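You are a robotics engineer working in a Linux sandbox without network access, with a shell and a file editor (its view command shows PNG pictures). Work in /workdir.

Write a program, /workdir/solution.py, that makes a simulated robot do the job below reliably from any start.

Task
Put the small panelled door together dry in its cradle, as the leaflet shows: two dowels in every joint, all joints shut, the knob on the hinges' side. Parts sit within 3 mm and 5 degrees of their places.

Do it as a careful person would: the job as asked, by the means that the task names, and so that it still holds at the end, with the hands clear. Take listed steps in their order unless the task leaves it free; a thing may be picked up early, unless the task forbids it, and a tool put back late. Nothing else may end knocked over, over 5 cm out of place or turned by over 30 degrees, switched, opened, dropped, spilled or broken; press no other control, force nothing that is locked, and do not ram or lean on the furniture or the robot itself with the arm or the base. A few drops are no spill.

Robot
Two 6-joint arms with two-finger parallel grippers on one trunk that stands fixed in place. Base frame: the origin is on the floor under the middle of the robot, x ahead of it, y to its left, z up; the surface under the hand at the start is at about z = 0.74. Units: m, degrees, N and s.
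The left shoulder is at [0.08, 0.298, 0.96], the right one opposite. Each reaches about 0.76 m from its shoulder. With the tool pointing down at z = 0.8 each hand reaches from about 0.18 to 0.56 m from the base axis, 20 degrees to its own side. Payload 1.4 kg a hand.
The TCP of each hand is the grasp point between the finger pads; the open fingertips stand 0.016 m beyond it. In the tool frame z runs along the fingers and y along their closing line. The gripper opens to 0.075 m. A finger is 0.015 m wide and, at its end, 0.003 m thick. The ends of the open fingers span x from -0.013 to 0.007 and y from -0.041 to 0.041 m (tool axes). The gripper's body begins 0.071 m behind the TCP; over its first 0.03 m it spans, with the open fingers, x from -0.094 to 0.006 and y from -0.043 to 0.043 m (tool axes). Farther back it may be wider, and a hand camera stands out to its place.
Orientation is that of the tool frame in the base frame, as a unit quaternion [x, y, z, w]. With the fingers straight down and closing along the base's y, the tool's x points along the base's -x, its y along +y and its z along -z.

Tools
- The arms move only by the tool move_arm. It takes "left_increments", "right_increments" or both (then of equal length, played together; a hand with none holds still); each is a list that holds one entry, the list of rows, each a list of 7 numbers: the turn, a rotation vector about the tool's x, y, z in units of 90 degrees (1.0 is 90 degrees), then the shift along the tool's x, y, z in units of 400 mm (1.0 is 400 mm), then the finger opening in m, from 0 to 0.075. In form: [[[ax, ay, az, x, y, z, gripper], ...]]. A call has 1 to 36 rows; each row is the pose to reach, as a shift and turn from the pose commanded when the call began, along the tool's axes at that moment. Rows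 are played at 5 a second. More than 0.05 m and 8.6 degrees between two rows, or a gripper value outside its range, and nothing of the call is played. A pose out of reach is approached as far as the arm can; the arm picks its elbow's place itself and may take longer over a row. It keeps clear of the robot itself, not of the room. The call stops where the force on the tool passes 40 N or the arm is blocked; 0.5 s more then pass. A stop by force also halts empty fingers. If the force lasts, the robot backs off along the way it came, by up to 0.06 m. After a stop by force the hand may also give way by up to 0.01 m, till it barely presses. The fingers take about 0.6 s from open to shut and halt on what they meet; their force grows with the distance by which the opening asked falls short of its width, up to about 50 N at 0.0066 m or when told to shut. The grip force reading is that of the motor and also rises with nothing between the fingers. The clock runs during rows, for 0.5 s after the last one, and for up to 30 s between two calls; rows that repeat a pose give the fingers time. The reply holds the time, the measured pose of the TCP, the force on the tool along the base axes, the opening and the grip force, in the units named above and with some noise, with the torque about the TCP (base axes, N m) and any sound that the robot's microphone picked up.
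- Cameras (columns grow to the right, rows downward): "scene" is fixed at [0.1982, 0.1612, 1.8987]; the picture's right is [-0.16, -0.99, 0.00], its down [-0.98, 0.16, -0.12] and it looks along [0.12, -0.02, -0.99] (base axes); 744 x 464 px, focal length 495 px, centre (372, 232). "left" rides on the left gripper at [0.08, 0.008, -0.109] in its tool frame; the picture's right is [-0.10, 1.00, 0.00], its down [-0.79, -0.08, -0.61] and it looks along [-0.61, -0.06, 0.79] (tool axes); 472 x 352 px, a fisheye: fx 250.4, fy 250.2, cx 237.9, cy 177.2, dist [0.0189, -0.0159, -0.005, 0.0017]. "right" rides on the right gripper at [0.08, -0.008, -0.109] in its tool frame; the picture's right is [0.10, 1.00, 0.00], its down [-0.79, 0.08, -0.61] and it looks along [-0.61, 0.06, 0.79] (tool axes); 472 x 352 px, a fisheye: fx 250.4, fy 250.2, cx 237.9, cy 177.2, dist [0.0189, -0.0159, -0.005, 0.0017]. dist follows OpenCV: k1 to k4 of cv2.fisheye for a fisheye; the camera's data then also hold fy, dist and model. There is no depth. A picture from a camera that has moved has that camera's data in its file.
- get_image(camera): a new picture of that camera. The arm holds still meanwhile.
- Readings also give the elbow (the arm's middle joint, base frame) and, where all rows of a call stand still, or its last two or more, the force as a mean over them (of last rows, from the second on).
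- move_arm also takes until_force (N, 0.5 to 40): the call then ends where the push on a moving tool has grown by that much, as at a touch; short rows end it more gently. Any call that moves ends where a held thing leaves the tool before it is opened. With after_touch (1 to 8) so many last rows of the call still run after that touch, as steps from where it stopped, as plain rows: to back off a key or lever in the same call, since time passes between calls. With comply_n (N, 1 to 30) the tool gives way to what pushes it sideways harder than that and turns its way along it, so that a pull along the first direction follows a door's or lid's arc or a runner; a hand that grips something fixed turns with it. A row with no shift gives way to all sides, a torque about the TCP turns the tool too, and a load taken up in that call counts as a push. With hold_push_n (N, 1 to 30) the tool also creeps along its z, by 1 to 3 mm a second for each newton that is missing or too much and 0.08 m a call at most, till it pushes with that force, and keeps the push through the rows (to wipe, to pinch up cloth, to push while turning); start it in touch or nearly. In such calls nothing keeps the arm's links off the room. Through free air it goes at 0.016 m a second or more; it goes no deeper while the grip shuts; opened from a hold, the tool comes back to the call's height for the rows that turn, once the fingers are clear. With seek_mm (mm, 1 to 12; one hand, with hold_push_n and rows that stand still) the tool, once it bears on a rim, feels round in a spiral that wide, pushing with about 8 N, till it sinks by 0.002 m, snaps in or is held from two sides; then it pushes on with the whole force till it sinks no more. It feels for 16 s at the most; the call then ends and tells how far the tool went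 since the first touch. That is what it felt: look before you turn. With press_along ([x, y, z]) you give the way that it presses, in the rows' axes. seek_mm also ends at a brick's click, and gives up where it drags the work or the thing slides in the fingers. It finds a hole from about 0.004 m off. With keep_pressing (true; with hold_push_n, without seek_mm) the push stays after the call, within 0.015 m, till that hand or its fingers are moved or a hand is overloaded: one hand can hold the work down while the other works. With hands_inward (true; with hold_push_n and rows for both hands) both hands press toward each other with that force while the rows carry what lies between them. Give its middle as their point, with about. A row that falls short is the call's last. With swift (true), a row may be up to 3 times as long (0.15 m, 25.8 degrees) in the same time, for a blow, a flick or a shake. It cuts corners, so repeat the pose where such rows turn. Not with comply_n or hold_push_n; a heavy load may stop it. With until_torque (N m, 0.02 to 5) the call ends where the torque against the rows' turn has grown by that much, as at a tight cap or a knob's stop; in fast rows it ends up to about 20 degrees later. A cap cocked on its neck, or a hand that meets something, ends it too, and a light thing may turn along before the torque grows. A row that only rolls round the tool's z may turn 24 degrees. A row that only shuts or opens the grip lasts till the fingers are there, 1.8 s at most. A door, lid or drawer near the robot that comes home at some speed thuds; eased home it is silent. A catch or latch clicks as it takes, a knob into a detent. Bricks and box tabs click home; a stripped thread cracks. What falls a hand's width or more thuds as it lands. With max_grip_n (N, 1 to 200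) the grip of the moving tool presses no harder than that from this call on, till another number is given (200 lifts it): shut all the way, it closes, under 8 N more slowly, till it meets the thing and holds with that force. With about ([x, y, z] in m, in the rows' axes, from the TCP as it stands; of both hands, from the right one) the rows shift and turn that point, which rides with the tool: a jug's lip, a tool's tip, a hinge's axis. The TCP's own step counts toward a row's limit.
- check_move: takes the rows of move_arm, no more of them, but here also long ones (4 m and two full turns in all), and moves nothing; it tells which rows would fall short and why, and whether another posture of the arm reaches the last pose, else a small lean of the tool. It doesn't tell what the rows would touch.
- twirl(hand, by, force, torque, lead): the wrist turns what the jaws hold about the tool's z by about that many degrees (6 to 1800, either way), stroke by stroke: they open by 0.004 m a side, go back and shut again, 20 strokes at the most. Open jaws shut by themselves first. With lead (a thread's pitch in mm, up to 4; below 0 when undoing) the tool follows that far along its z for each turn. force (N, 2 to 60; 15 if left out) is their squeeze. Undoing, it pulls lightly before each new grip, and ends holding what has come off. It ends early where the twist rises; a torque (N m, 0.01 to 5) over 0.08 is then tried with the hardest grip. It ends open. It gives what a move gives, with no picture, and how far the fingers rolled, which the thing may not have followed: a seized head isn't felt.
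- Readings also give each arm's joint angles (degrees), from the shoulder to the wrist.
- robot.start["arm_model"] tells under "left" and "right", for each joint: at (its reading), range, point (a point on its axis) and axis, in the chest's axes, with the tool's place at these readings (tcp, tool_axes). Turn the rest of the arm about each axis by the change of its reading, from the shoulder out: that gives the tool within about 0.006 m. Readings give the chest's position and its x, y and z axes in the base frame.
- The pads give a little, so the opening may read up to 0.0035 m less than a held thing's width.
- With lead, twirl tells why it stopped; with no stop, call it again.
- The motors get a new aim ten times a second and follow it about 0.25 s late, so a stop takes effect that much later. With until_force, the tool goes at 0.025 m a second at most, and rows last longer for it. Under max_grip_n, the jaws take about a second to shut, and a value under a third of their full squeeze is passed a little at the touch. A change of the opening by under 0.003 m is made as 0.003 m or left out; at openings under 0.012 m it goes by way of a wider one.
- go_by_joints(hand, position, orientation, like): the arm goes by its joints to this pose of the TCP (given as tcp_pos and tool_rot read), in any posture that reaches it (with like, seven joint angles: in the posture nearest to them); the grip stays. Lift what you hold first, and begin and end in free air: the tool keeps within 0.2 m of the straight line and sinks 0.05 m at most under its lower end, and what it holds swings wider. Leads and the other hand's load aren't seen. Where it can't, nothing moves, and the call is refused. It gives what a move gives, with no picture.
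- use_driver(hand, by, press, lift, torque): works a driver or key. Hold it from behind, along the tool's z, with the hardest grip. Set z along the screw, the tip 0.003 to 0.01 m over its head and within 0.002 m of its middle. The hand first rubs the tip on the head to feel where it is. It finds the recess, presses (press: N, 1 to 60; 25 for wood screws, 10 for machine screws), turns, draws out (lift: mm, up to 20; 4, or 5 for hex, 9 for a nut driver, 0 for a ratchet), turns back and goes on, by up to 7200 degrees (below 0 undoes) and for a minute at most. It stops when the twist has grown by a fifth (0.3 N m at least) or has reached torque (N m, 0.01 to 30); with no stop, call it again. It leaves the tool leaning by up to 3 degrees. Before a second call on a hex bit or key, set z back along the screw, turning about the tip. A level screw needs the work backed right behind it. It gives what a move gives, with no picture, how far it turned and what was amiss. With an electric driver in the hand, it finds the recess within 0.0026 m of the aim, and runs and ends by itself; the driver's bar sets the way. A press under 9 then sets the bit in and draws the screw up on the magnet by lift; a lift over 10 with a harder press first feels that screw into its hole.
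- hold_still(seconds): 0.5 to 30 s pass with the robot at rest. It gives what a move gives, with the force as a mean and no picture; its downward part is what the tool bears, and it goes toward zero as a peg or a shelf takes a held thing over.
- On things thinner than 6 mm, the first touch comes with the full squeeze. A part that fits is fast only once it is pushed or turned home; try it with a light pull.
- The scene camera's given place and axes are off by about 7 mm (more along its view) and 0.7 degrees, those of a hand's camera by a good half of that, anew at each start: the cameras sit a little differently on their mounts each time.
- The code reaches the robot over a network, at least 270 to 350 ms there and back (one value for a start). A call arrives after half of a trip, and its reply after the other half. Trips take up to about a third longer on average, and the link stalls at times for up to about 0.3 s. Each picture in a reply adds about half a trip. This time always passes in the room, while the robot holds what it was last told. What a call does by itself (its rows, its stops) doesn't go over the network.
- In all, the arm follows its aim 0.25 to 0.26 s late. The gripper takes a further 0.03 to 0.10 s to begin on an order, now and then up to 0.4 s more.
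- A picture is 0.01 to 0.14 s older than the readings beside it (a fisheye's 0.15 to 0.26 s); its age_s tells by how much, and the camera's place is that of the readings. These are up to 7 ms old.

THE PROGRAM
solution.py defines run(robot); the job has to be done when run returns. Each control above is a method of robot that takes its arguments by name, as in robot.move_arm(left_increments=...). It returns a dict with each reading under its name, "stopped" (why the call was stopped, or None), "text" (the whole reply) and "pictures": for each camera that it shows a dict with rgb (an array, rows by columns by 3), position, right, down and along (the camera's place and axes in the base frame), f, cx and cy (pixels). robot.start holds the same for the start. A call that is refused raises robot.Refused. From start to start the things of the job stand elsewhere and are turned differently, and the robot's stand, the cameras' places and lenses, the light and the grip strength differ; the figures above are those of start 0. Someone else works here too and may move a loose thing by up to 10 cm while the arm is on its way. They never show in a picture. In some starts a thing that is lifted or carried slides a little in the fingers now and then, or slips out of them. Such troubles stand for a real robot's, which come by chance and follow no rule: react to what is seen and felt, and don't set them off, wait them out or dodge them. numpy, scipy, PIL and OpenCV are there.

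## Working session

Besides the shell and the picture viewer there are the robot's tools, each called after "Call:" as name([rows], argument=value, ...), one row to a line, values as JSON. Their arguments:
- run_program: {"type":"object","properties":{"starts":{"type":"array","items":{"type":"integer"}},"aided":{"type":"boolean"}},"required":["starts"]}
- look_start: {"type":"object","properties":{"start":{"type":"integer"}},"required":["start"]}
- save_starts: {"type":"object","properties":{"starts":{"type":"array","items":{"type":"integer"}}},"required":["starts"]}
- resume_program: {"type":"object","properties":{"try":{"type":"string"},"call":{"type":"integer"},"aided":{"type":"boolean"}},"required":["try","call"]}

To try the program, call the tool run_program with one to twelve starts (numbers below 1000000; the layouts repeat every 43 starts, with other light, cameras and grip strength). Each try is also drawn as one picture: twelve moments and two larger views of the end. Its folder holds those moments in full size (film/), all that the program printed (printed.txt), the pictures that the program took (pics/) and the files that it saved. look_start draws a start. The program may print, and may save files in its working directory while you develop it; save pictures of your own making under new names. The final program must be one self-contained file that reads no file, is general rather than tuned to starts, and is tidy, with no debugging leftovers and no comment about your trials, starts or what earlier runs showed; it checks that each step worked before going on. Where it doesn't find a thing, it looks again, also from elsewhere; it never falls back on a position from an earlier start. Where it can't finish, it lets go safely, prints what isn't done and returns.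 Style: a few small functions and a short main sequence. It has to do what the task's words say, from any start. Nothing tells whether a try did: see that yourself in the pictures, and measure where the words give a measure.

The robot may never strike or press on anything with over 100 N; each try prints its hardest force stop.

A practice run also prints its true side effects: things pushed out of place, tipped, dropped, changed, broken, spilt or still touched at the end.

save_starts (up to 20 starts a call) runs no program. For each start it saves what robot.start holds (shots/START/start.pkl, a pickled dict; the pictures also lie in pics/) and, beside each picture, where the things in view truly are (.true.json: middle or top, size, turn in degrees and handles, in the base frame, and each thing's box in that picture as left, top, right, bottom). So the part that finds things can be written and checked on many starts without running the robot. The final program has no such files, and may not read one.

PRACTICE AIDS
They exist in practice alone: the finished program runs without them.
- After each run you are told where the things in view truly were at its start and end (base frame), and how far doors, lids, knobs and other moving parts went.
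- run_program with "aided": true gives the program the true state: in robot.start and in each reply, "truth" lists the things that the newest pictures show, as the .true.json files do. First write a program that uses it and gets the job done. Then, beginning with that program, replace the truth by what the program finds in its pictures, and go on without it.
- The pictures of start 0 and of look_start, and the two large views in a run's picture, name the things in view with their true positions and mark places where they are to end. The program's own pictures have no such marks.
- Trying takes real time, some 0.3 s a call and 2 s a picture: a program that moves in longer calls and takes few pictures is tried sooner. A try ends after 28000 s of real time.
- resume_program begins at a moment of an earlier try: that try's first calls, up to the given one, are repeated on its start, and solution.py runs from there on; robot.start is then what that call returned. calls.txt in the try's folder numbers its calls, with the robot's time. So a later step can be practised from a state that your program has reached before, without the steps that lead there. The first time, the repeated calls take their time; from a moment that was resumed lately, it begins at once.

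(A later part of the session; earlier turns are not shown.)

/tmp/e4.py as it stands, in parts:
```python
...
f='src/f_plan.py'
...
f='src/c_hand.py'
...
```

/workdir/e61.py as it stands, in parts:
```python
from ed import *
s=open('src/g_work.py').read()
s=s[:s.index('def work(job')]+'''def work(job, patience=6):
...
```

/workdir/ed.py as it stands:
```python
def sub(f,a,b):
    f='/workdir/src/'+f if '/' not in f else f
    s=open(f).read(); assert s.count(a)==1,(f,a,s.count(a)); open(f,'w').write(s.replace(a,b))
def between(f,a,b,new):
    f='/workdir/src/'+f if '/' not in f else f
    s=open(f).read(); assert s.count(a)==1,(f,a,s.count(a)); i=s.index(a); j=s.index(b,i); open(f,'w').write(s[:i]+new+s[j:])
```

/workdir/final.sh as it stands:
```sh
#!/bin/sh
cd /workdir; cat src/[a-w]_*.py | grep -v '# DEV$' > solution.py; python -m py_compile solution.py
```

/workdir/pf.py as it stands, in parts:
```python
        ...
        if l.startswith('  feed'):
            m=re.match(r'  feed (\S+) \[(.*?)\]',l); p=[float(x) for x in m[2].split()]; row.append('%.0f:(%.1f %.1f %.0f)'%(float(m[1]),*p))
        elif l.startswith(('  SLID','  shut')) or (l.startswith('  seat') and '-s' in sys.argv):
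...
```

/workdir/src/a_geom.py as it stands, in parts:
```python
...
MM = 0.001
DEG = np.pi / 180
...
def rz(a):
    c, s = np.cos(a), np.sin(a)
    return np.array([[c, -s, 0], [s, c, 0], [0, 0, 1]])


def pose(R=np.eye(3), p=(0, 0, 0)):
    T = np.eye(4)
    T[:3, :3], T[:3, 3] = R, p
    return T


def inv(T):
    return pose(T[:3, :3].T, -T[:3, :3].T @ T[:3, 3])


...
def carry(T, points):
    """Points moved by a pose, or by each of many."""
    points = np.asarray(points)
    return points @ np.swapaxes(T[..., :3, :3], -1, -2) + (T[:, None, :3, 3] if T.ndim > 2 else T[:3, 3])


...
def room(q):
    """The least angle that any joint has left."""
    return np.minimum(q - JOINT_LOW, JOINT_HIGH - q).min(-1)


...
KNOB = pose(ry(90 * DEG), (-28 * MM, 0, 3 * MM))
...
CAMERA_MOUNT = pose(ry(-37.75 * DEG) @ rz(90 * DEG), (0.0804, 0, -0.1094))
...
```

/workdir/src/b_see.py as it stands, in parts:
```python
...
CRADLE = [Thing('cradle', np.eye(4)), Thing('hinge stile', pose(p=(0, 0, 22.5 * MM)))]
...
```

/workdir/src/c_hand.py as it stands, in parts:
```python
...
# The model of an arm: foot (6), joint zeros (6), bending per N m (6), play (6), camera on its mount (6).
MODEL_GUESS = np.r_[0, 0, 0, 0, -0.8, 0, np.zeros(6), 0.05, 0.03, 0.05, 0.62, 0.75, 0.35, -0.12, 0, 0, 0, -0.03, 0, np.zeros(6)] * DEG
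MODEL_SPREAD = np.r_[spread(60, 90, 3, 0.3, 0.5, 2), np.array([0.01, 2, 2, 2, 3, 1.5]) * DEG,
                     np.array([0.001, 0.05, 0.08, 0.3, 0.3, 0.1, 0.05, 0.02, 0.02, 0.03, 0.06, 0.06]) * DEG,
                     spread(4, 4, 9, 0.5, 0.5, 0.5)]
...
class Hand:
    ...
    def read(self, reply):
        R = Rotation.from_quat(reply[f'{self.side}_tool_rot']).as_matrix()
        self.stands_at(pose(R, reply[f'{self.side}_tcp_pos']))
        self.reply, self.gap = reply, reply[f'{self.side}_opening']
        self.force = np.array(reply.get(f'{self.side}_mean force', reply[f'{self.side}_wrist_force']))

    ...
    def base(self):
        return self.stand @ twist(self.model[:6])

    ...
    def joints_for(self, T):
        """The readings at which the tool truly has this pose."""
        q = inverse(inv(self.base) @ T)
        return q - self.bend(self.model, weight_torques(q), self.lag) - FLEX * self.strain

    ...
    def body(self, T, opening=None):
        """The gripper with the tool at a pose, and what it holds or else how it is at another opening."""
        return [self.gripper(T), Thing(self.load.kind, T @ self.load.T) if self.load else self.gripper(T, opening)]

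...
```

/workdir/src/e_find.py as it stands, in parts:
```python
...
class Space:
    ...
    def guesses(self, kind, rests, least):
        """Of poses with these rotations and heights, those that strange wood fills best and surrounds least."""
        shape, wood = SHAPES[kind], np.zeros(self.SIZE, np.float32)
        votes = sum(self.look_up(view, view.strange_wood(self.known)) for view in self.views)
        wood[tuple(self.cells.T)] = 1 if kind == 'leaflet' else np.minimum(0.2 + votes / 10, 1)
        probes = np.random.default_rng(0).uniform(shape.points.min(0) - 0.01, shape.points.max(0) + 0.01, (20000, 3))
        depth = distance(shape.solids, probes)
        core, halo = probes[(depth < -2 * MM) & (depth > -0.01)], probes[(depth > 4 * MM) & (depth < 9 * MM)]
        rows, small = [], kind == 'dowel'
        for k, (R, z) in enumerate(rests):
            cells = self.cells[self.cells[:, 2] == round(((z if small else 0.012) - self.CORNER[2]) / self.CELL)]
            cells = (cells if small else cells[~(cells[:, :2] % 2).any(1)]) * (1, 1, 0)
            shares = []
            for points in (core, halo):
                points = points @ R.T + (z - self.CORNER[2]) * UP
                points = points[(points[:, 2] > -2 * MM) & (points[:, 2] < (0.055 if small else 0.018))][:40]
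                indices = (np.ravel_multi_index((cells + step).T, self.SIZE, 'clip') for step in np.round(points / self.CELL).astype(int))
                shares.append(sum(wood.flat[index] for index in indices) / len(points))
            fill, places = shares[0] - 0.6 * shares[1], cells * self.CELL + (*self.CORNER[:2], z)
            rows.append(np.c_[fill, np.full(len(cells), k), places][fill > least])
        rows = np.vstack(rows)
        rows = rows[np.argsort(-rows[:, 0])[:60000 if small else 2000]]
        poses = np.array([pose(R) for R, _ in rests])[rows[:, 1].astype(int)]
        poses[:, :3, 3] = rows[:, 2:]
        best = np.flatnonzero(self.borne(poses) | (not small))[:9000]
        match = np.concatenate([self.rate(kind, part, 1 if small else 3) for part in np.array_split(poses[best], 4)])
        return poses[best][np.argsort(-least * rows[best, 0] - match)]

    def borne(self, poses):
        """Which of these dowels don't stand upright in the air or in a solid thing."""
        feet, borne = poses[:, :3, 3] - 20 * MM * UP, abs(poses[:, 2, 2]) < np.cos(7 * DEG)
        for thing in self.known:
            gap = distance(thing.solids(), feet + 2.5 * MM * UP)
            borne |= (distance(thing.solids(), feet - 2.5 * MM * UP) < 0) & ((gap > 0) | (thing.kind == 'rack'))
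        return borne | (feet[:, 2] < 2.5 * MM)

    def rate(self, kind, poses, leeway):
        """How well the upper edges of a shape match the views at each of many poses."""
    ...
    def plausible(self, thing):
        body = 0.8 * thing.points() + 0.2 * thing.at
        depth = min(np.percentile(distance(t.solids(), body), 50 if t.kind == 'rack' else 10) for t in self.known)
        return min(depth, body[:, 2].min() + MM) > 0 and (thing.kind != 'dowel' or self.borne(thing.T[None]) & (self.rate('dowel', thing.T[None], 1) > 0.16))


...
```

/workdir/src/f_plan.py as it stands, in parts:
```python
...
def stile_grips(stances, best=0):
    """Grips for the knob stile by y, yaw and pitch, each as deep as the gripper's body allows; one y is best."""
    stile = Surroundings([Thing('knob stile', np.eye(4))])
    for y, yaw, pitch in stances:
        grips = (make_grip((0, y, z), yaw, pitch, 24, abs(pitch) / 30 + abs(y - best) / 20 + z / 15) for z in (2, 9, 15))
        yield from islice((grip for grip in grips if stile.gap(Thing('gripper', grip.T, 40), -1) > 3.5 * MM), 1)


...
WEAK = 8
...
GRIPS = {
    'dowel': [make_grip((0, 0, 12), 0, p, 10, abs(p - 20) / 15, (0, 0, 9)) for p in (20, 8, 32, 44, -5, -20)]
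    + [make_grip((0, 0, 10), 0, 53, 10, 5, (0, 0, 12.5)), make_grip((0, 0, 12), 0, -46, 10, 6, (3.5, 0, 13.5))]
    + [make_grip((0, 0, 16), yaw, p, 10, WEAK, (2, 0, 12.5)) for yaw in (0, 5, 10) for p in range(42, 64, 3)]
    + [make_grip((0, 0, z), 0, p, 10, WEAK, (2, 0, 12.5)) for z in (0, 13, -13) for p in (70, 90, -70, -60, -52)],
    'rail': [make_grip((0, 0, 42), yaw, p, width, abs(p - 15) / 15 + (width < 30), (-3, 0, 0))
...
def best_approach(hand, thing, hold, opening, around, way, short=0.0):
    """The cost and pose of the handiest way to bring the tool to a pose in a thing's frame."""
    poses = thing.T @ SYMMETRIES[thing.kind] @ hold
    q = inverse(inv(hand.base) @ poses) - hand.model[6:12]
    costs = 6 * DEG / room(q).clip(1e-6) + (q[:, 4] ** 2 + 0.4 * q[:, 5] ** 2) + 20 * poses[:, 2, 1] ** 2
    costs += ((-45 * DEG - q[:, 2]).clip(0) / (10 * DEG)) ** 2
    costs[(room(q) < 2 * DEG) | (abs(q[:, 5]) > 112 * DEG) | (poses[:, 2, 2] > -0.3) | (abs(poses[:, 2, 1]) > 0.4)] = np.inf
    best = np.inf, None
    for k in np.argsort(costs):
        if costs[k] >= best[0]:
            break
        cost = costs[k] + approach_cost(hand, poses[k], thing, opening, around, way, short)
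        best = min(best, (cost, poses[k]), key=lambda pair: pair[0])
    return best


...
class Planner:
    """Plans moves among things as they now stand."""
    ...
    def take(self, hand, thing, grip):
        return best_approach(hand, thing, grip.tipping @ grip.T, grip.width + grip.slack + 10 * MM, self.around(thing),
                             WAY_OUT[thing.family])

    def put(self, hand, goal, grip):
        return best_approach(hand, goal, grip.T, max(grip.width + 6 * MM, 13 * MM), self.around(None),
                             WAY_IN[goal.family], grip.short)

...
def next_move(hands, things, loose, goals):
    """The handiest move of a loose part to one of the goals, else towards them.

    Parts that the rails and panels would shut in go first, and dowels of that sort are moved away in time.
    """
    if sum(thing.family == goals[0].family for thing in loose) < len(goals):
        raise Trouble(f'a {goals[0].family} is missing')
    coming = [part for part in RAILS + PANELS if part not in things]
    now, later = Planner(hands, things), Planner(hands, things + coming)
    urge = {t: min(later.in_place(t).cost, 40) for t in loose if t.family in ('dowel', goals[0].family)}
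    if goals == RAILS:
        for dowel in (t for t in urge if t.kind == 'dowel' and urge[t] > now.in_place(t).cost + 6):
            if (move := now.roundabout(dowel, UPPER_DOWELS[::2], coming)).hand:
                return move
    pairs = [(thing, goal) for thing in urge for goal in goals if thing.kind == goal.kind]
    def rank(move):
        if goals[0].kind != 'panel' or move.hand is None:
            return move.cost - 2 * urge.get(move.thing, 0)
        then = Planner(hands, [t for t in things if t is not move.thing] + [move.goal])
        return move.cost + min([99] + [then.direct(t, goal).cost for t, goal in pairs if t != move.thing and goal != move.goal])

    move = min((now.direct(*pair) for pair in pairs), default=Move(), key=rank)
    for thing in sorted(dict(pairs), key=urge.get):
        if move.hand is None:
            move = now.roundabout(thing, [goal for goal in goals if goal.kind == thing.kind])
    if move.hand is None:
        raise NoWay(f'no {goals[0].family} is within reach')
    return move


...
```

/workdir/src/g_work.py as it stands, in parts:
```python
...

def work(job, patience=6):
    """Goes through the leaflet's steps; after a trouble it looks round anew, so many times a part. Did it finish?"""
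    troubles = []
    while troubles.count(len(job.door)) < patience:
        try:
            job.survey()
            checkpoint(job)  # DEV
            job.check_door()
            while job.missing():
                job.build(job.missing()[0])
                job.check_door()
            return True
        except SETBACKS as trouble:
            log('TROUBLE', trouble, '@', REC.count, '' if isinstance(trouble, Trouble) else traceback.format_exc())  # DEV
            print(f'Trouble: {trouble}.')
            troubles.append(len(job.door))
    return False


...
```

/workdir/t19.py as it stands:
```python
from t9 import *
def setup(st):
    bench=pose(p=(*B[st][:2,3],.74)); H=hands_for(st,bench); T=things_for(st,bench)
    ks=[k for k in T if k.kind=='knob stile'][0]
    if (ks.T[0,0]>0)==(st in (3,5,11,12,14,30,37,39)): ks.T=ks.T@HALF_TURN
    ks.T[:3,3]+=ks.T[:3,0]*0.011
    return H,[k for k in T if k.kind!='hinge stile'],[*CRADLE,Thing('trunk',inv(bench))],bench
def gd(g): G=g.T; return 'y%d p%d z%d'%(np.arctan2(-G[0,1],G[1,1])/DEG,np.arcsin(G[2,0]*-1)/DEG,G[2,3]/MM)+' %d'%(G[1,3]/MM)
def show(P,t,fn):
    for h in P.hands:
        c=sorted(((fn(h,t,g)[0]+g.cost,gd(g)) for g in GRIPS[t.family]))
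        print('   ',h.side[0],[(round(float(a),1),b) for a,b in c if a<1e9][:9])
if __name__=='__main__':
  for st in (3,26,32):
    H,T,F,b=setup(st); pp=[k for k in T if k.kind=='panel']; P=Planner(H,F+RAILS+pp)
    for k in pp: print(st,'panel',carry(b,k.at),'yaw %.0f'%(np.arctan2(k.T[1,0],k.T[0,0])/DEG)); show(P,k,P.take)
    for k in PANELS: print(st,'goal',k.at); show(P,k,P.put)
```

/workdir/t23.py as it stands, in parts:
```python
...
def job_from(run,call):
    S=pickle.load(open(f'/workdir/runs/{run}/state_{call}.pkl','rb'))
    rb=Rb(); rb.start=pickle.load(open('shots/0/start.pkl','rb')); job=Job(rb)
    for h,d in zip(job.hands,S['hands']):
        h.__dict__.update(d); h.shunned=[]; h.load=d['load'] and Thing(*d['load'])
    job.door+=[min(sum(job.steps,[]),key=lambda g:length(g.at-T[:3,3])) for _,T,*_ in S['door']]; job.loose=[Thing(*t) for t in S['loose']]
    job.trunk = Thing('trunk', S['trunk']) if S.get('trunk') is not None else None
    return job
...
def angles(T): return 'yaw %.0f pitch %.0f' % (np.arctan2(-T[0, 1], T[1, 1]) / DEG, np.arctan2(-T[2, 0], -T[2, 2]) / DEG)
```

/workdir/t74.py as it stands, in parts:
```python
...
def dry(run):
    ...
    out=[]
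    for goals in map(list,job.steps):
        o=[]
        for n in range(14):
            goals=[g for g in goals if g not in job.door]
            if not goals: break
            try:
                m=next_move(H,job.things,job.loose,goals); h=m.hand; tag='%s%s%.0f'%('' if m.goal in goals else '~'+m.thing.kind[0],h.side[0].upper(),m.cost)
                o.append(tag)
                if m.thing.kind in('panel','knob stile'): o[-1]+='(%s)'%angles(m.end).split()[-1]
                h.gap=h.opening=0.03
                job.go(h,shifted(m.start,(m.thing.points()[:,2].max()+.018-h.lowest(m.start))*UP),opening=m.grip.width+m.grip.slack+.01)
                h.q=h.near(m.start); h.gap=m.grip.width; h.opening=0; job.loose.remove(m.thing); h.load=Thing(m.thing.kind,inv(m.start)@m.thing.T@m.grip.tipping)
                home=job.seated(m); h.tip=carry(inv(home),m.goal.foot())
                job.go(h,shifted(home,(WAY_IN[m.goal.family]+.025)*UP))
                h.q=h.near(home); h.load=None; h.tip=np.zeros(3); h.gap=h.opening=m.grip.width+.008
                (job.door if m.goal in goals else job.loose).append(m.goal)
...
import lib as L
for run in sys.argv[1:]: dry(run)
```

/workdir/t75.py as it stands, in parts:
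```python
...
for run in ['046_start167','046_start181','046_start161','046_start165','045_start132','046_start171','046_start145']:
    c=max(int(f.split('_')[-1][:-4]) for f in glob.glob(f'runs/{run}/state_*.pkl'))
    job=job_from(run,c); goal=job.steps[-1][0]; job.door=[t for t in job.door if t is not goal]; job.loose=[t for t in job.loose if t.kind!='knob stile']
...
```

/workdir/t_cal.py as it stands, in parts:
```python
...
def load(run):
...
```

```bash
cd /workdir && for d in runs/044_* runs/045_* runs/046_*; do echo "$(basename $d) troubles=$(grep -c '^TROUBLE' $d/log.txt) calls=$(wc -l < $d/calls.txt) $(grep -E '^FINISHED' $d/log.txt) $(grep '^TROUBLE' $d/log.txt | sed 's/TROUBLE //' | cut -c1-60 | tr '\n' '|')"; done; cat dryA.txt dryB.txt | grep -v route | grep -c .;  cat dryA.txt dryB.txt | grep '!!' | cut -c1-300
```

```text
044_start103 troubles=2 calls=1049  the right arm does not follow @ 577|the right arm does not follow @ 676|
044_start105 troubles=5 calls=1250  the end rail has slipped from the fingers @ 376|the right arm does not follow @ 935|a part has come out of the door @ 1029|things round the dowel are not where they were @ 1135|the fingers missed the dowel @ 1248|
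044_start108 troubles=0 calls=1028  
044_start111 troubles=0 calls=836  
044_start113 troubles=5 calls=1215  the dowel has strayed from its place @ 819|things round the end rail are not where they were @ 920|a part has come out of the door @ 1015|things round the end rail are not where they were @ 1113|things round the end rail are not where they were @ 1213|
044_start114 troubles=0 calls=847  
044_start116 troubles=0 calls=882  
044_start119 troubles=0 calls=900  
044_start121 troubles=5 calls=1182  the right arm does not follow @ 786|the door does not show as it should @ 885|the door does not show as it should @ 984|the door does not show as it should @ 1082|the door does not show as it should @ 1181|
044_start89 troubles=5 calls=1586  the end rail does not go in @ 628|things round the panel are not where they were @ 903|no dowel is within reach @ 1413|no dowel is within reach @ 1503|no dowel is within reach @ 1585|
044_start96 troubles=0 calls=895  
044_start99 troubles=0 calls=963  
045_start101 troubles=0 calls=910 FINISHED True 
045_start107 troubles=3 calls=1226 FINISHED True the fingers missed the dowel @ 90 |the fingers missed the dowel @ 239 |things round the dowel are not where they were @ 1008 |
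045_start112 troubles=3 calls=1071 FINISHED False the fingers have landed on something @ 877 |the fingers have landed on something @ 971 |the fingers have landed on something @ 1069 |
045_start118 troubles=3 calls=1060 FINISHED False the fingers have landed on something @ 884 |the fingers have landed on something @ 969 |the fingers have landed on something @ 1058 |
045_start122 troubles=4 calls=1306 FINISHED False the dowel does not go in @ 909 |the fingers have landed on something @ 1107 |the fingers have landed on something @ 1207 |the fingers have landed on something @ 1304 |
045_start123 troubles=0 calls=920 FINISHED True 
045_start124 troubles=5 calls=1304 FINISHED False the dowel has strayed from its place @ 246 |a part has come out of the door @ 329 |no dowel is within reach @ 1108 |a dowel is missing @ 1215 |a dowel is missing @ 1303 |
045_start125 troubles=4 calls=616 FINISHED False the right arm does not reach there @ 318 |a part has come out of the door @ 413 |the fingers missed the dowel @ 504 |the dowel does not sit in the fingers as it should @ 613 |
045_start126 troubles=0 calls=881 FINISHED True 
045_start127 troubles=2 calls=1152 FINISHED True the middle rail has slipped from the fingers @ 423 |the middle rail has slipped from the fingers @ 529 |
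045_start132 troubles=0 calls=930 FINISHED True 
045_start138 troubles=3 calls=1213 FINISHED False things round the knob stile are not where they were @ 983 |the fingers have landed on something @ 1079 |the door does not show as it should @ 1211 |
046_start131 troubles=1 calls=993 FINISHED True the knob stile has slipped from the fingers @ 818 |
046_start145 troubles=0 calls=959 FINISHED True 
046_start147 troubles=4 calls=926 FINISHED False the left arm does not reach there @ 524 |a dowel is missing @ 737 |a dowel is missing @ 821 |the fingers missed the panel @ 924 |
046_start152 troubles=0 calls=871 FINISHED True 
046_start155 troubles=3 calls=600 FINISHED False the middle rail has slipped from the fingers @ 431 |a rail is missing @ 516 |a rail is missing @ 599 |
046_start160 troubles=1 calls=921 FINISHED True things round the knob stile are not where they were @ 778 |
046_start161 troubles=0 calls=922 FINISHED True 
046_start165 troubles=0 calls=992 FINISHED True 
046_start167 troubles=3 calls=1285 FINISHED False no hand gets at the knob stile @ 1092 |no hand gets at the knob stile @ 1186 |no hand gets at the knob stile @ 1284 |
046_start168 troubles=1 calls=1205 FINISHED True the panel does not go in @ 623 |
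046_start171 troubles=0 calls=954 FINISHED True 
046_start181 troubles=0 calls=943 FINISHED True 
8
```

```bash
cd /workdir; wc -l dryA.txt dryB.txt; grep -v route dryB.txt | tail -5 | cut -c1-250; cat layouts.txt; ps aux | grep t74 | cut -c1-200
```

```text
  1 dryA.txt
  7 dryB.txt
  8 total
 8 036 L6 L4 R6 L5 L3 R4 | L3 L5 L1 | L3(16) L3(8) | R5 R4 L3 R4 R6 R7 | L4(-0) 41s
10 044 L3 L3 L3 L6 L4 L3 | L2 L1 L1 | L3(8) L3(8) | L4 L4 L4 L4 R5 L5 | L4(-0) 35s
12 041 L4 R4 L3 R4 L3 L3 | L5 L2 L1 | L3(16) L3(8) | R5 R4 L3 R5 R5 R10 | L5(-0) 29s
14 042 R5 R4 L6 R6 L3 L3 | L1 L4 ~eL1 R1 | L8(32) L4(16) | R4 L3 R4 R5 R5 L7 | ~kR4(-0) L5(22) 63s
16 046 L4 L4 L5 R6 L4 L4 | L1 L2 L4 | L6(24) L7(24) | L13 R5 L4 R6 R10 ~dR1 L4 | L5(22) 36s
036_start1
046_start131
045_start132
041_start5
036_start7
036_start8
046_start181
044_start96
042_start54
041_start12
044_start99
042_start57
045_start101
046_start145
044_start103
046_start147
044_start105
041_start20
045_start107
044_start108
046_start152
042_start67
044_start111
046_start155
044_start113
044_start114
041_start29
044_start116
046_start160
046_start161
044_start119
042_start77
044_start121
046_start165
045_start123
046_start167
046_start168
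045_start126
045_start127
046_start171agent    13044  0.0  0.0   7696  3220 ?        S    01:19   0:00 timeout 560 python t74.py 036_start1 045_start132 036_start7 046_start181 042_start54 044_start99 045_start101 044_start103 044_start10
agent    13050  0.0  0.0   7696  3260 ?        S    01:19   0:00 timeout 560 python t74.py 046_start131 041_start5 036_start8 044_start96 041_start12 042_start57 046_start145 046_start147 041_start20 
agent    13585  0.0  0.0   4320  2680 ?        S    01:24   0:00 grep t74
```

```bash
cd /workdir && pkill -f "t74.py 036_start1" ; cat > t76.py <<'E'
import faulthandler,sys
src=open('t74.py').read().replace("for run in sys.argv[1:]: dry(run)","")
src=src.replace("o.append(tag)","o.append(tag); print(tag,m.thing.kind,m.thing.at/MM,'%.0fs'%(time.time()-t0),flush=True)")
exec(src)
faulthandler.dump_traceback_later(150,exit=True)
dry(sys.argv[1])
E
OMP_NUM_THREADS=1 python t76.py 045_start132 2>&1 | grep -v route | cut -c1-200; grep MOVE runs/045_start132/log.txt | cut -c1-160
```

```text
L3 dowel [-76.81  44.33  20.12] 3s
R5 dowel [ 121.83 -487.16   19.93] 6s
R4 dowel [  -1.91 -416.34   29.03] 9s
R5 dowel [ 101.06 -369.12   20.8 ] 11s
L3 dowel [-228.76  -81.34   20.08] 13s
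L3 dowel [-155.28  -74.03   19.92] 14s
~dR13 dowel [139.01 -50.87  20.53] 22s
L5 middle rail [189.33 139.07  55.  ] 22s
L2 end rail [-158.2  133.7   55. ] 23s
~eL1 end rail [-204.23  355.45   55.  ] 24s
R2 end rail [-211.84  -64.54   55.  ] 25s
L21 panel [-87.11 261.52  66.39] 27s
L22 panel [-36.27 369.81  66.27] 28s
R5 dowel [  85.34 -496.4    21.27] 30s
L3 dowel [-212.26   55.46   20.  ] 32s
L5 dowel [-198.42 -113.93   20.14] 33s
L5 dowel [-158.71  -15.77   19.93] 35s
L6 dowel [ -62.67 -223.2    20.2 ] 36s
L6 dowel [-104.6  -185.45   20.3 ] 37s
~kR4 knob stile [ -92.5  -419.02   22.5 ] 69s
~kR3 knob stile [ -90.29 -504.11   22.5 ] 92s
~kR3 knob stile [ -90.29 -504.11   22.5 ] 115s
~kR3 knob stile [ -90.29 -504.11   22.5 ] 139s
Timeout (0:02:30)!
Thread 0x00007fe5408b3780 (most recent call first):
  File "/workdir/src/a_geom.py", line 130 in links
  File "/workdir/src/a_geom.py", line 167 in weight_torques
  File "/workdir/src/c_hand.py", line 68 in joints_for
  File "/workdir/src/f_plan.py", line 139 in approach_cost
  File "/workdir/src/f_plan.py", line 161 in best_approach
  File "/workdir/src/f_plan.py", line 191 in take
  File "/workdir/src/f_plan.py", line 218 in direct
  File "/workdir/src/f_plan.py", line 251 in <genexpr>
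  File "/workdir/src/f_plan.py", line 251 in roundabout
  File "/workdir/src/f_plan.py", line 284 in next_move
  File "<string>", line 23 in dry
  File "/workdir/t76.py", line 6 in <module>
MOVE @75 left dowel [-76.8  44.3  20.1] yaw -9 pitch 20 -> [  0. 114.  45.] yaw -15 pitch 20 cost 3.2
MOVE @111 right dowel [ 121.8 -487.2   19.9] yaw -6 pitch 32 -> [   0. -136.   45.] yaw 30 pitch 32 cost 5.4
MOVE @148 right dowel [  -1.9 -416.3   29. ] yaw -21 pitch 20 -> [   0. -114.   45.] yaw -0 pitch 20 cost 3.9
MOVE @186 right dowel [ 101.1 -369.1   20.8] yaw -0 pitch 32 -> [  0. -11.  45.] yaw 30 pitch 32 cost 4.8
MOVE @228 left dowel [-228.8  -81.3   20.1] yaw -54 pitch 20 -> [  0. 136.  45.] yaw -0 pitch 20 cost 3.2
MOVE @268 left dowel [-198.4 -113.9   20.1] yaw -55 pitch 20 -> [ 0. 11. 45.] yaw -15 pitch 20 cost 3.4
MOVE @330 right dowel [139.  -50.9  20.5] yaw 63 pitch 63 -> table [-91.9 -64.1  20. ] yaw 35 pitch 63 cost 13.7
MOVE @359 left middle rail [189.3 139.1  55. ] yaw 7 pitch 64 -> [  0.   0. 100.] yaw -0 pitch 64 cost 4.8
MOVE @406 left end rail [-158.2  133.7   55. ] yaw -37 pitch 28 -> [  0. 125. 100.] yaw -0 pitch 28 cost 1.8
MOVE @442 left end rail [-204.2  355.5   55. ] yaw 20 pitch 15 -> table [-211.8  -64.5   55. ] yaw -90 pitch 15 cost 1.1
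MOVE @473 right end rail [-211.4  -65.    55. ] yaw 90 pitch 28 -> [   0. -125.  100.] yaw -0 pitch 28 cost 2.2
MOVE @518 left panel [-87.1 261.5  66.4] yaw -115 pitch -40 -> [  0.  -62.5  99. ] yaw 90 pitch -40 cost 21.0
MOVE @566 left panel [-36.3 369.8  66.3] yaw 65 pitch 40 -> [ 0.  62.5 99. ] yaw -90 pitch 40 cost 22.1
MOVE @626 left dowel [-92.4 -65.2  20. ] yaw -15 pitch 20 -> [  0. 136. 155.] yaw -0 pitch 20 cost 3.7
MOVE @660 right dowel [  85.3 -496.4   21.3] yaw -19 pitch 32 -> [   0. -136.  155.] yaw 30 pitch 32 cost 4.6
MOVE @698 left dowel [-158.7  -15.8   19.9] yaw -32 pitch 32 -> [  0. -11. 155.] yaw -45 pitch 32 cost 5.0
MOVE @746 left dowel [-155.3  -74.    19.9] yaw -44 pitch 32 -> [  0.  11. 155.] yaw -45 pitch 32 cost 5.1
MOVE @800 left dowel [ -62.7 -223.2   20.2] yaw -51 pitch 44 -> [   0. -114.  155.] yaw -45 pitch 44 cost 6.1
MOVE @836 left dowel [-104.6 -185.4   20.3] yaw -54 pitch 32 -> [  0. 114. 155.] yaw 45 pitch 32 cost 5.9
MOVE @884 right knob stile [ -92.5 -419.    22.5] yaw 90 pitch -30 -> [  0.    0.  177.5] yaw -90 pitch -30 cost 12.4
```

```bash
cd /workdir && cat > t77.py <<'E'
from t23 import *
import lib
run=sys.argv[1]
cs=sorted(int(f.split('_')[-1][:-4]) for f in glob.glob(f'runs/{run}/state_*.pkl'))
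job=job_from(run,cs[-2]); goal=job.steps[-1][0]
t=[t for t in job.loose if t.kind=='knob stile'][0]
P=Planner(job.hands,job.things)
for g in GRIPS['stile']:
    for h in job.hands:
        Ts=[t.T@g.T, goal.T@g.T]
        qs=[h.joints_for(T)/DEG for T in Ts]
        if min(room(q*DEG) for q in qs)>0*DEG:
            print(h.side,round(g.T[1,3]*1000),angles(Ts[1]),'%.1f'%g.cost,qs[0].round(),qs[1].round(),'%.1f %.1f'%(P.take(h,t,g)[0],P.put(h,goal,g)[0]))
E
OMP_NUM_THREADS=1 python t77.py 045_start132; ./L 046_start147 | grep -n -i -E "MOVE|trouble" | sed -n 8,20p | cut -c1-200; cat dryB.txt | tail -n +8 | cut -c1-250
```

```text
right -50 yaw -90 pitch -30 4.1 [ 17.  50.   4. -45. -27.  70.] [  22.   62.  -57.  -19.   30. -116.] 1.4 inf
148:MOVE @348 left end rail [-155.2  452.3   55. ] yaw 114 pitch 15 -> [  0. 125. 100.] yaw -0 pitch 15 cost 1.7
183:MOVE @406 right end rail [-161.4  123.9   55. ] yaw 120 pitch 40 -> [   0. -125.  100.] yaw -0 pitch 40 cost 3.7
208:MOVE @453 left panel [-120.1  230.2   66.3] yaw -90 pitch -32 -> [  0.  -62.5  99. ] yaw 90 pitch -32 cost 11.8
238:  trouble in a move: the left arm does not reach there
240:TROUBLE the left arm does not reach there @ 524 
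250:MOVE @606 left panel [-119.8  231.3   66.2] yaw 90 pitch 40 -> [  0.  -62.5  99. ] yaw -90 pitch 40 cost 12.5
283:MOVE @658 left panel [-122.1  349.9   66.3] yaw 90 pitch 32 -> [ 0.  62.5 99. ] yaw -90 pitch 32 cost 7.0
339:TROUBLE a dowel is missing @ 737 
351:TROUBLE a dowel is missing @ 821 
363:AGAIN MOVE @909 left panel [  0.9  63.7 147. ] yaw -90 pitch 24 -> [ 0.  62.5 99. ] yaw -90 pitch 24 cost 3.2
367:TROUBLE the fingers missed the panel @ 924 
18 046 L11 R7 R4 L3 L3 L3 | ~dR27 L2 L2 R4 | L13(40) L7(32) | R13 R4 R5 R5 L6 R9 | L6(30) 67s
20 041 L4 R6 L3 L4 R4 R4 | L2 L1 L2 | L3(8) L3(8) | L3 L3 R3 L4 L4 L4 | ~kL13(-0) L4(-0) 73s
22 044 L6 L5 R7 L3 L3 L3 | L4 L3 L4 | L6(24) L5(24) | R5 L3 L4 R6 R8 ~dR1 L4 | L5(22) 36s
24 042 L3 R4 L3 L3 R3 R4 | L4 L2 R1 | L4(16) L5(24) | R3 R4 R5 R5 R6 R10 | L5(22) 26s
```

```bash
cd /workdir && cat > t78.py <<'E'
from t23 import *
import lib
for run in sys.argv[1:]:
    cs=sorted(int(f.split('_')[-1][:-4]) for f in glob.glob(f'runs/{run}/state_*.pkl'))
    job=job_from(run,cs[-1]); goal=job.steps[-1][0]
    job.door=list(CRADLE)+sum(job.steps[:-1],[])
    job0=job_from(run,cs[0]); t=[t for t in job0.loose if t.kind=='knob stile'][0]
    job.loose=[x for x in job.loose if x.kind in('rack','stand','leaflet')]+[t]
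    P=Planner(job.hands,job.things)
    print(run,'stile',t.at/MM,angles(t.T),'bases',[h.base[:3,3]/MM for h in job.hands])
    for g in GRIPS['stile']:
        for h in job.hands:
            T=goal.T@g.T; q=h.joints_for(T)/DEG
            if room(q*DEG)>-2*DEG and g.cost<WEAK:
                print('  ',h.side,round(g.T[1,3]*1000),angles(T),'%.1f'%g.cost,q.round(),'take %.1f put %.1f'%(P.take(h,t,g)[0],P.put(h,goal,g)[0]))
E
OMP_NUM_THREADS=1 python t78.py 045_start132 044_start89 | cut -c1-170
```

```text
045_start132 stile [ -92.5  -419.02   22.5 ] yaw -180 pitch -180 bases [array([-506.45,  234.31,  216.12]), array([-479.34, -368.77,  218.3 ])]
   left 50 yaw 90 pitch -30 4.1 [ -7.  64. -61.  -3. -29.  97.] take inf put inf
   right -50 yaw -90 pitch -30 4.1 [  22.   62.  -57.  -19.   30. -116.] take 1.4 put inf
044_start89 stile [ -92.26 -419.02   22.5 ] yaw -180 pitch 180 bases [array([-506.19,  233.64,  214.43]), array([-479.14, -368.66,  217.84])]
   left 50 yaw 90 pitch -30 4.1 [ -7.  64. -61.  -3. -29.  97.] take inf put inf
   right -50 yaw -90 pitch -30 4.1 [  22.   62.  -57.  -19.   30. -116.] take 1.4 put inf
```

```bash
cd /workdir && python - <<'E'
import pickle
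s=pickle.load(open('shots/0/start.pkl','rb'))
m=s['arm_model']['right']
for j in (m['joints'] if 'joints' in m else m): print(j if not isinstance(j,dict) else {k:j[k] for k in ('at','range')})
E
cat > t79.py <<'E'
from t23 import *
import lib
M=[]
for f in sorted(glob.glob('runs/04[456]_*')):
    run=f.split('/')[1]
    cs=sorted(int(f.split('_')[-1][:-4]) for f in glob.glob(f'runs/{run}/state_*.pkl'))
    S=pickle.load(open(f'runs/{run}/state_{cs[0]}.pkl','rb'))
    M+=[h['model'][6:12]/DEG for h in S['hands']]
M=np.array(M); print(M.mean(0),M.std(0),M.min(0),M.max(0))
# knob in view?
for p in (-46,-38,-30,-22,0,38):
    o=[]
    for y in (26,38,50,62,75):
        g=list(stile_grips([(y,90,p)]))
        if not g: o.append(None); continue
        C=g[0].T@pose(rz(5.65*DEG))@CAMERA_MOUNT
        k=carry(inv(C),KNOB[:3,3]); a=np.arctan2(np.hypot(k[0],k[1]),k[2]); uv=k[:2]/np.hypot(k[0],k[1])*a*250+(238,177)
        o.append((y,round(g[0].T[2,3]*1000),uv.round().tolist()))
    print(p,o)
E
OMP_NUM_THREADS=1 python t79.py; cat dryB.txt | tail -n +12 | cut -c1-250
```

```text
at
range
point
axis
slides
tcp
tool_axes
[ 0.    0.63 -0.24 -0.16 -0.18 -0.21] [0.   0.35 0.57 2.12 1.34 2.13] [-0.   -0.14 -2.31 -3.63 -3.01 -4.91] [0.   1.53 0.93 4.24 3.48 5.42]
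-46 [None, None, None, None, (75, 15, [273.0, 62.0])]
-38 [None, None, None, (62, 15, [276.0, 70.0]), (75, 2, [275.0, 42.0])]
-30 [None, None, (50, 9, [280.0, 79.0]), (62, 2, [279.0, 55.0]), (75, 2, [276.0, 35.0])]
-22 [None, (38, 2, [285.0, 96.0]), (50, 2, [283.0, 73.0]), (62, 2, [281.0, 51.0]), (75, 2, [278.0, 28.0])]
0 [(26, 2, [290.0, 124.0]), (38, 2, [290.0, 101.0]), (50, 2, [290.0, 77.0]), (62, 2, [289.0, 51.0]), (75, 2, [288.0, 21.0])]
38 [(26, 15, [292.0, 126.0]), (38, 9, [298.0, 127.0]), (50, 9, [303.0, 113.0]), (62, 9, [308.0, 95.0]), (75, 9, [316.0, 71.0])]
```

```bash
cd /workdir && python - <<'E'
from ed import *
sub('src/f_plan.py','''    costs[(room(q) < 2 * DEG) | (abs(q[:, 5]) > 112 * DEG) | (poses[:, 2, 2] > -0.3) | (abs(poses[:, 2, 1]) > 0.4)] = np.inf
''','''    costs += 20 * (abs(q[:, 5]) > 112 * DEG)
    costs[(room(q) < 2 * DEG) | (poses[:, 2, 2] > -0.3) | (abs(poses[:, 2, 1]) > 0.4)] = np.inf
''')
sub('src/g_work.py','def work(job, patience=6):','def work(job, patience=5):')
sub('src/e_find.py','''        return min(depth, body[:, 2].min() + MM) > 0 and (thing.kind != 'dowel' or self.borne(thing.T[None]) & (self.rate('dowel', thing.T[None], 1) > 0.16))
''','''        if min(depth, body[:, 2].min() + MM) <= 0:
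            return False
        return thing.kind != 'dowel' or self.borne(thing.T[None])[0] and self.rate('dowel', thing.T[None], 1)[0] > 0.16
''')
sub('src/e_find.py','''                indices = (np.ravel_multi_index((cells + step).T, self.SIZE, 'clip') for step in np.round(points / self.CELL).astype(int))
''','''                steps = np.round(points / self.CELL).astype(int)
                indices = (np.ravel_multi_index((cells + step).T, self.SIZE, 'clip') for step in steps)
''')
sub('src/c_hand.py','''MODEL_GUESS = np.r_[0, 0, 0, 0, -0.8, 0, np.zeros(6), 0.05, 0.03, 0.05, 0.62, 0.75, 0.35, -0.12, 0, 0, 0, -0.03, 0, np.zeros(6)] * DEG
''','''MODEL_GUESS = np.r_[0, 0, 0, 0, -0.8, 0, np.zeros(6), 0.05, 0.03, 0.05, 0.62, 0.75, 0.35,
                    -0.12, 0, 0, 0, -0.03, 0, np.zeros(6)] * DEG
''')
sub('src/f_plan.py','''if thing.kind == goal.kind]
    def rank''','''if thing.kind == goal.kind]

    def rank''')
E
pkill -f t74.py; cat dryB.txt | tail -n +12 | cut -c1-250
(OMP_NUM_THREADS=1 timeout 570 python t74.py 045_start132 036_start7 046_start181 042_start54 044_start99 045_start101 044_start103 044_start105 045_start107 046_start152 044_start111 044_start113 > dryA.txt 2>&1 &) ; OMP_NUM_THREADS=1 timeout 570 python t74.py 046_start147 041_start29 046_start160 044_start119 044_start121 045_start123 046_start168 045_start127 046_start171 045_start126 046_start167 046_start165 042_start77 > dryC.txt 2>&1; cat dryA.txt dryC.txt | cut -c1-200
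```

```text
 3 045 L3 R5 R4 R5 L3 L3 | ~dR13 L5 L2 ~eL1 R2 | L21(-40) L22(40) | R5 L3 L5 L5 L6 L6 | R34(-30) 36s
 7 036 L5 R6 R5 R5 L3 L3 | L3 L1 L9 | L9(32) L5(24) | R4 R4 L5 R5 L7 R9 | L6(30) 35s
 9 046 L5 L6 R10 L3 L3 L3 | L8 L4 ~eL10 L1 | L11(-40) L14(24) | R5 L5 L5 L9 ~dR1 L4 ~dR2 L4 | L8(-22) 39s
11 042 L5 R5 L4 R3 L3 R5 | R4 L5 L2 | L11(-32) L7(32) | R3 R4 R5 R5 R6 R16 | L6(-15) 28s
13 044 L3 R5 L7 R5 R6 L3 | L2 L2 L4 | L11(32) L5(24) | R4 R4 R5 R5 L6 R9 | L5(30) 25s
15 045 R5 L3 L3 L3 R4 L3 | L3 L3 L2 | L4(24) L4(24) | R3 R4 L5 R5 R9 R12 | L5(22) 27s
17 044 L4 R3 R4 R4 L3 R4 | L1 L3 L3 | L3(16) L3(8) | R3 R13 L3 R3 R3 R6 | L4(-0) 48s
19 044 R3 L3 L4 R3 R4 L3 | R3 L2 ~eL1 R1 | L3(16) L3(8) | R3 R4 R3 R3 R5 R5 | ~kR6(-15) L5(22) 50s
21 045 R3 L3 L4 L4 R4 R3 | L2 L1 ~eL1 R1 | L3(16) L3(8) | R3 R3 R3 R3 R6 ~dR14 L13 | ~kR13(-0) L4(-0) 104s
23 046 L5 R8 L3 L5 L3 L5 | L1 L2 L3 | L5(16) L5(24) | L6 L6 L4 L4 R5 R11 | L5(22) 32s
25 044 L6 L7 L3 R4 R3 L3 | L4 L10 L1 | L3(16) L4(24) | R3 L3 R4 L4 R5 R6 | L5(22) 30s
27 044 L5 L4 L5 L3 R5 L4 | L5 L4 L1 | L6(24) L6(24) | L3 R5 L4 L4 L6 L12 | L6(22) 32s
18 046 L11 R7 R4 L3 L3 L3 | ~dR27 L2 L2 R4 | L13(40) L7(32) | R13 R4 R5 R5 L6 R9 | L6(30) 65s
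29 041 R5 R7 R5 L5 R4 L3 | L2 R1 ~eL4 R1 | L7(32) L4(16) | R3 R3 R4 R4 R5 R6 | L6(38) 34s
31 046 L4 R4 L3 L5 L4 L4 | ~dL18 L4 L1 L1 | L3(16) L3(8) | L12 L3 R4 L3 L3 L6 | L4(-0) 48s
33 044 R6 R5 R4 L3 R4 L3 | L5 L1 L6 | L4(16) L4(24) | R3 L3 R4 R5 R5 R6 | L5(22) 32s
35 044 R5 R5 L4 R4 R3 L3 | L1 L2 R1 | L3(16) L3(8) | R4 R4 L3 R3 R3 L4 | R7(30) 46s
37 045 L10 L4 L3 L4 L4 R3 | L2 L1 L2 | L3(16) L3(8) | R4 R4 R4 L5 R6 L6 | R33(30) 36s
39 046 R9 R5 R5 L4 L3 L4 | L4 L1 L4 | L3(8) L4(24) | R4 L5 R4 R5 R5 R6 | L7(-0) 33s
41 045 R9 L4 R3 R4 R3 L3 | L5 R1 ~mR16 R1 | L3(8) L4(16) | R3 R3 R3 R3 R5 R5 | R6(22) 35s
42 046 R4 R5 R4 L3 R4 L4 | ~dR21 ~dR15 L2 L1 L2 | R3(16) L3(8) | L13 R3 L4 L4 R3 R5 | L5(22) 87s
40 045 R4 R3 R3 L4 L3 R4 | R5 L2 L6 | R6(32) L8(32) | R5 L3 R5 R4 L4 R4 | R7(-15) 31s
38 046 L5 R8 L3 R6 R5 L5 | L3 L1 ~eL6 L3 | L15(-40) L17(24) | L5 R6 L6 R8 R13 ~dR1 L4 | ~kR4(-0) L11(-30) 61s
```

```bash
cd /workdir && ./final.sh && cp src/*.py old/src_c14a/ && cp solution.py old/final_047.py && ls runs/046_start167 | grep -v state_ && sed -n '100,103p' runs/046_start167/calls.txt | cut -c1-400; ls runs/046_start167/pics | head -4
python -c "
import random
random.seed(7); out=[]
while len(out)<12:
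    n=random.randrange(200,100000)
    if n%43 not in [m%43 for m in out]: out.append(n)
print(out,[n%43 for n in out])"; pgrep -f t74; df -h /workdir | tail -1; free -m
```

```text
calls.txt
film
film.png
log.txt
pics
printed.txt
snaps.pkl
solution.py
100 208.7 s move_arm
101 210.0 s move_arm
102 210.4 s get_image
103 211.9 s move_arm
000_left.json
000_left.png
000_right.json
000_right.png
[42645, 19972, 51950, 85519, 9694, 70439, 12537, 48131, 76587, 66710, 28340, 5114] [32, 20, 6, 35, 19, 5, 24, 14, 4, 17, 3, 40]
/dev/vda        252G  9.6G   72G  12% /
               total        used        free      shared  buff/cache   available
Mem:            3984         412        3446          13         384        3572
Swap:              0           0           0
```

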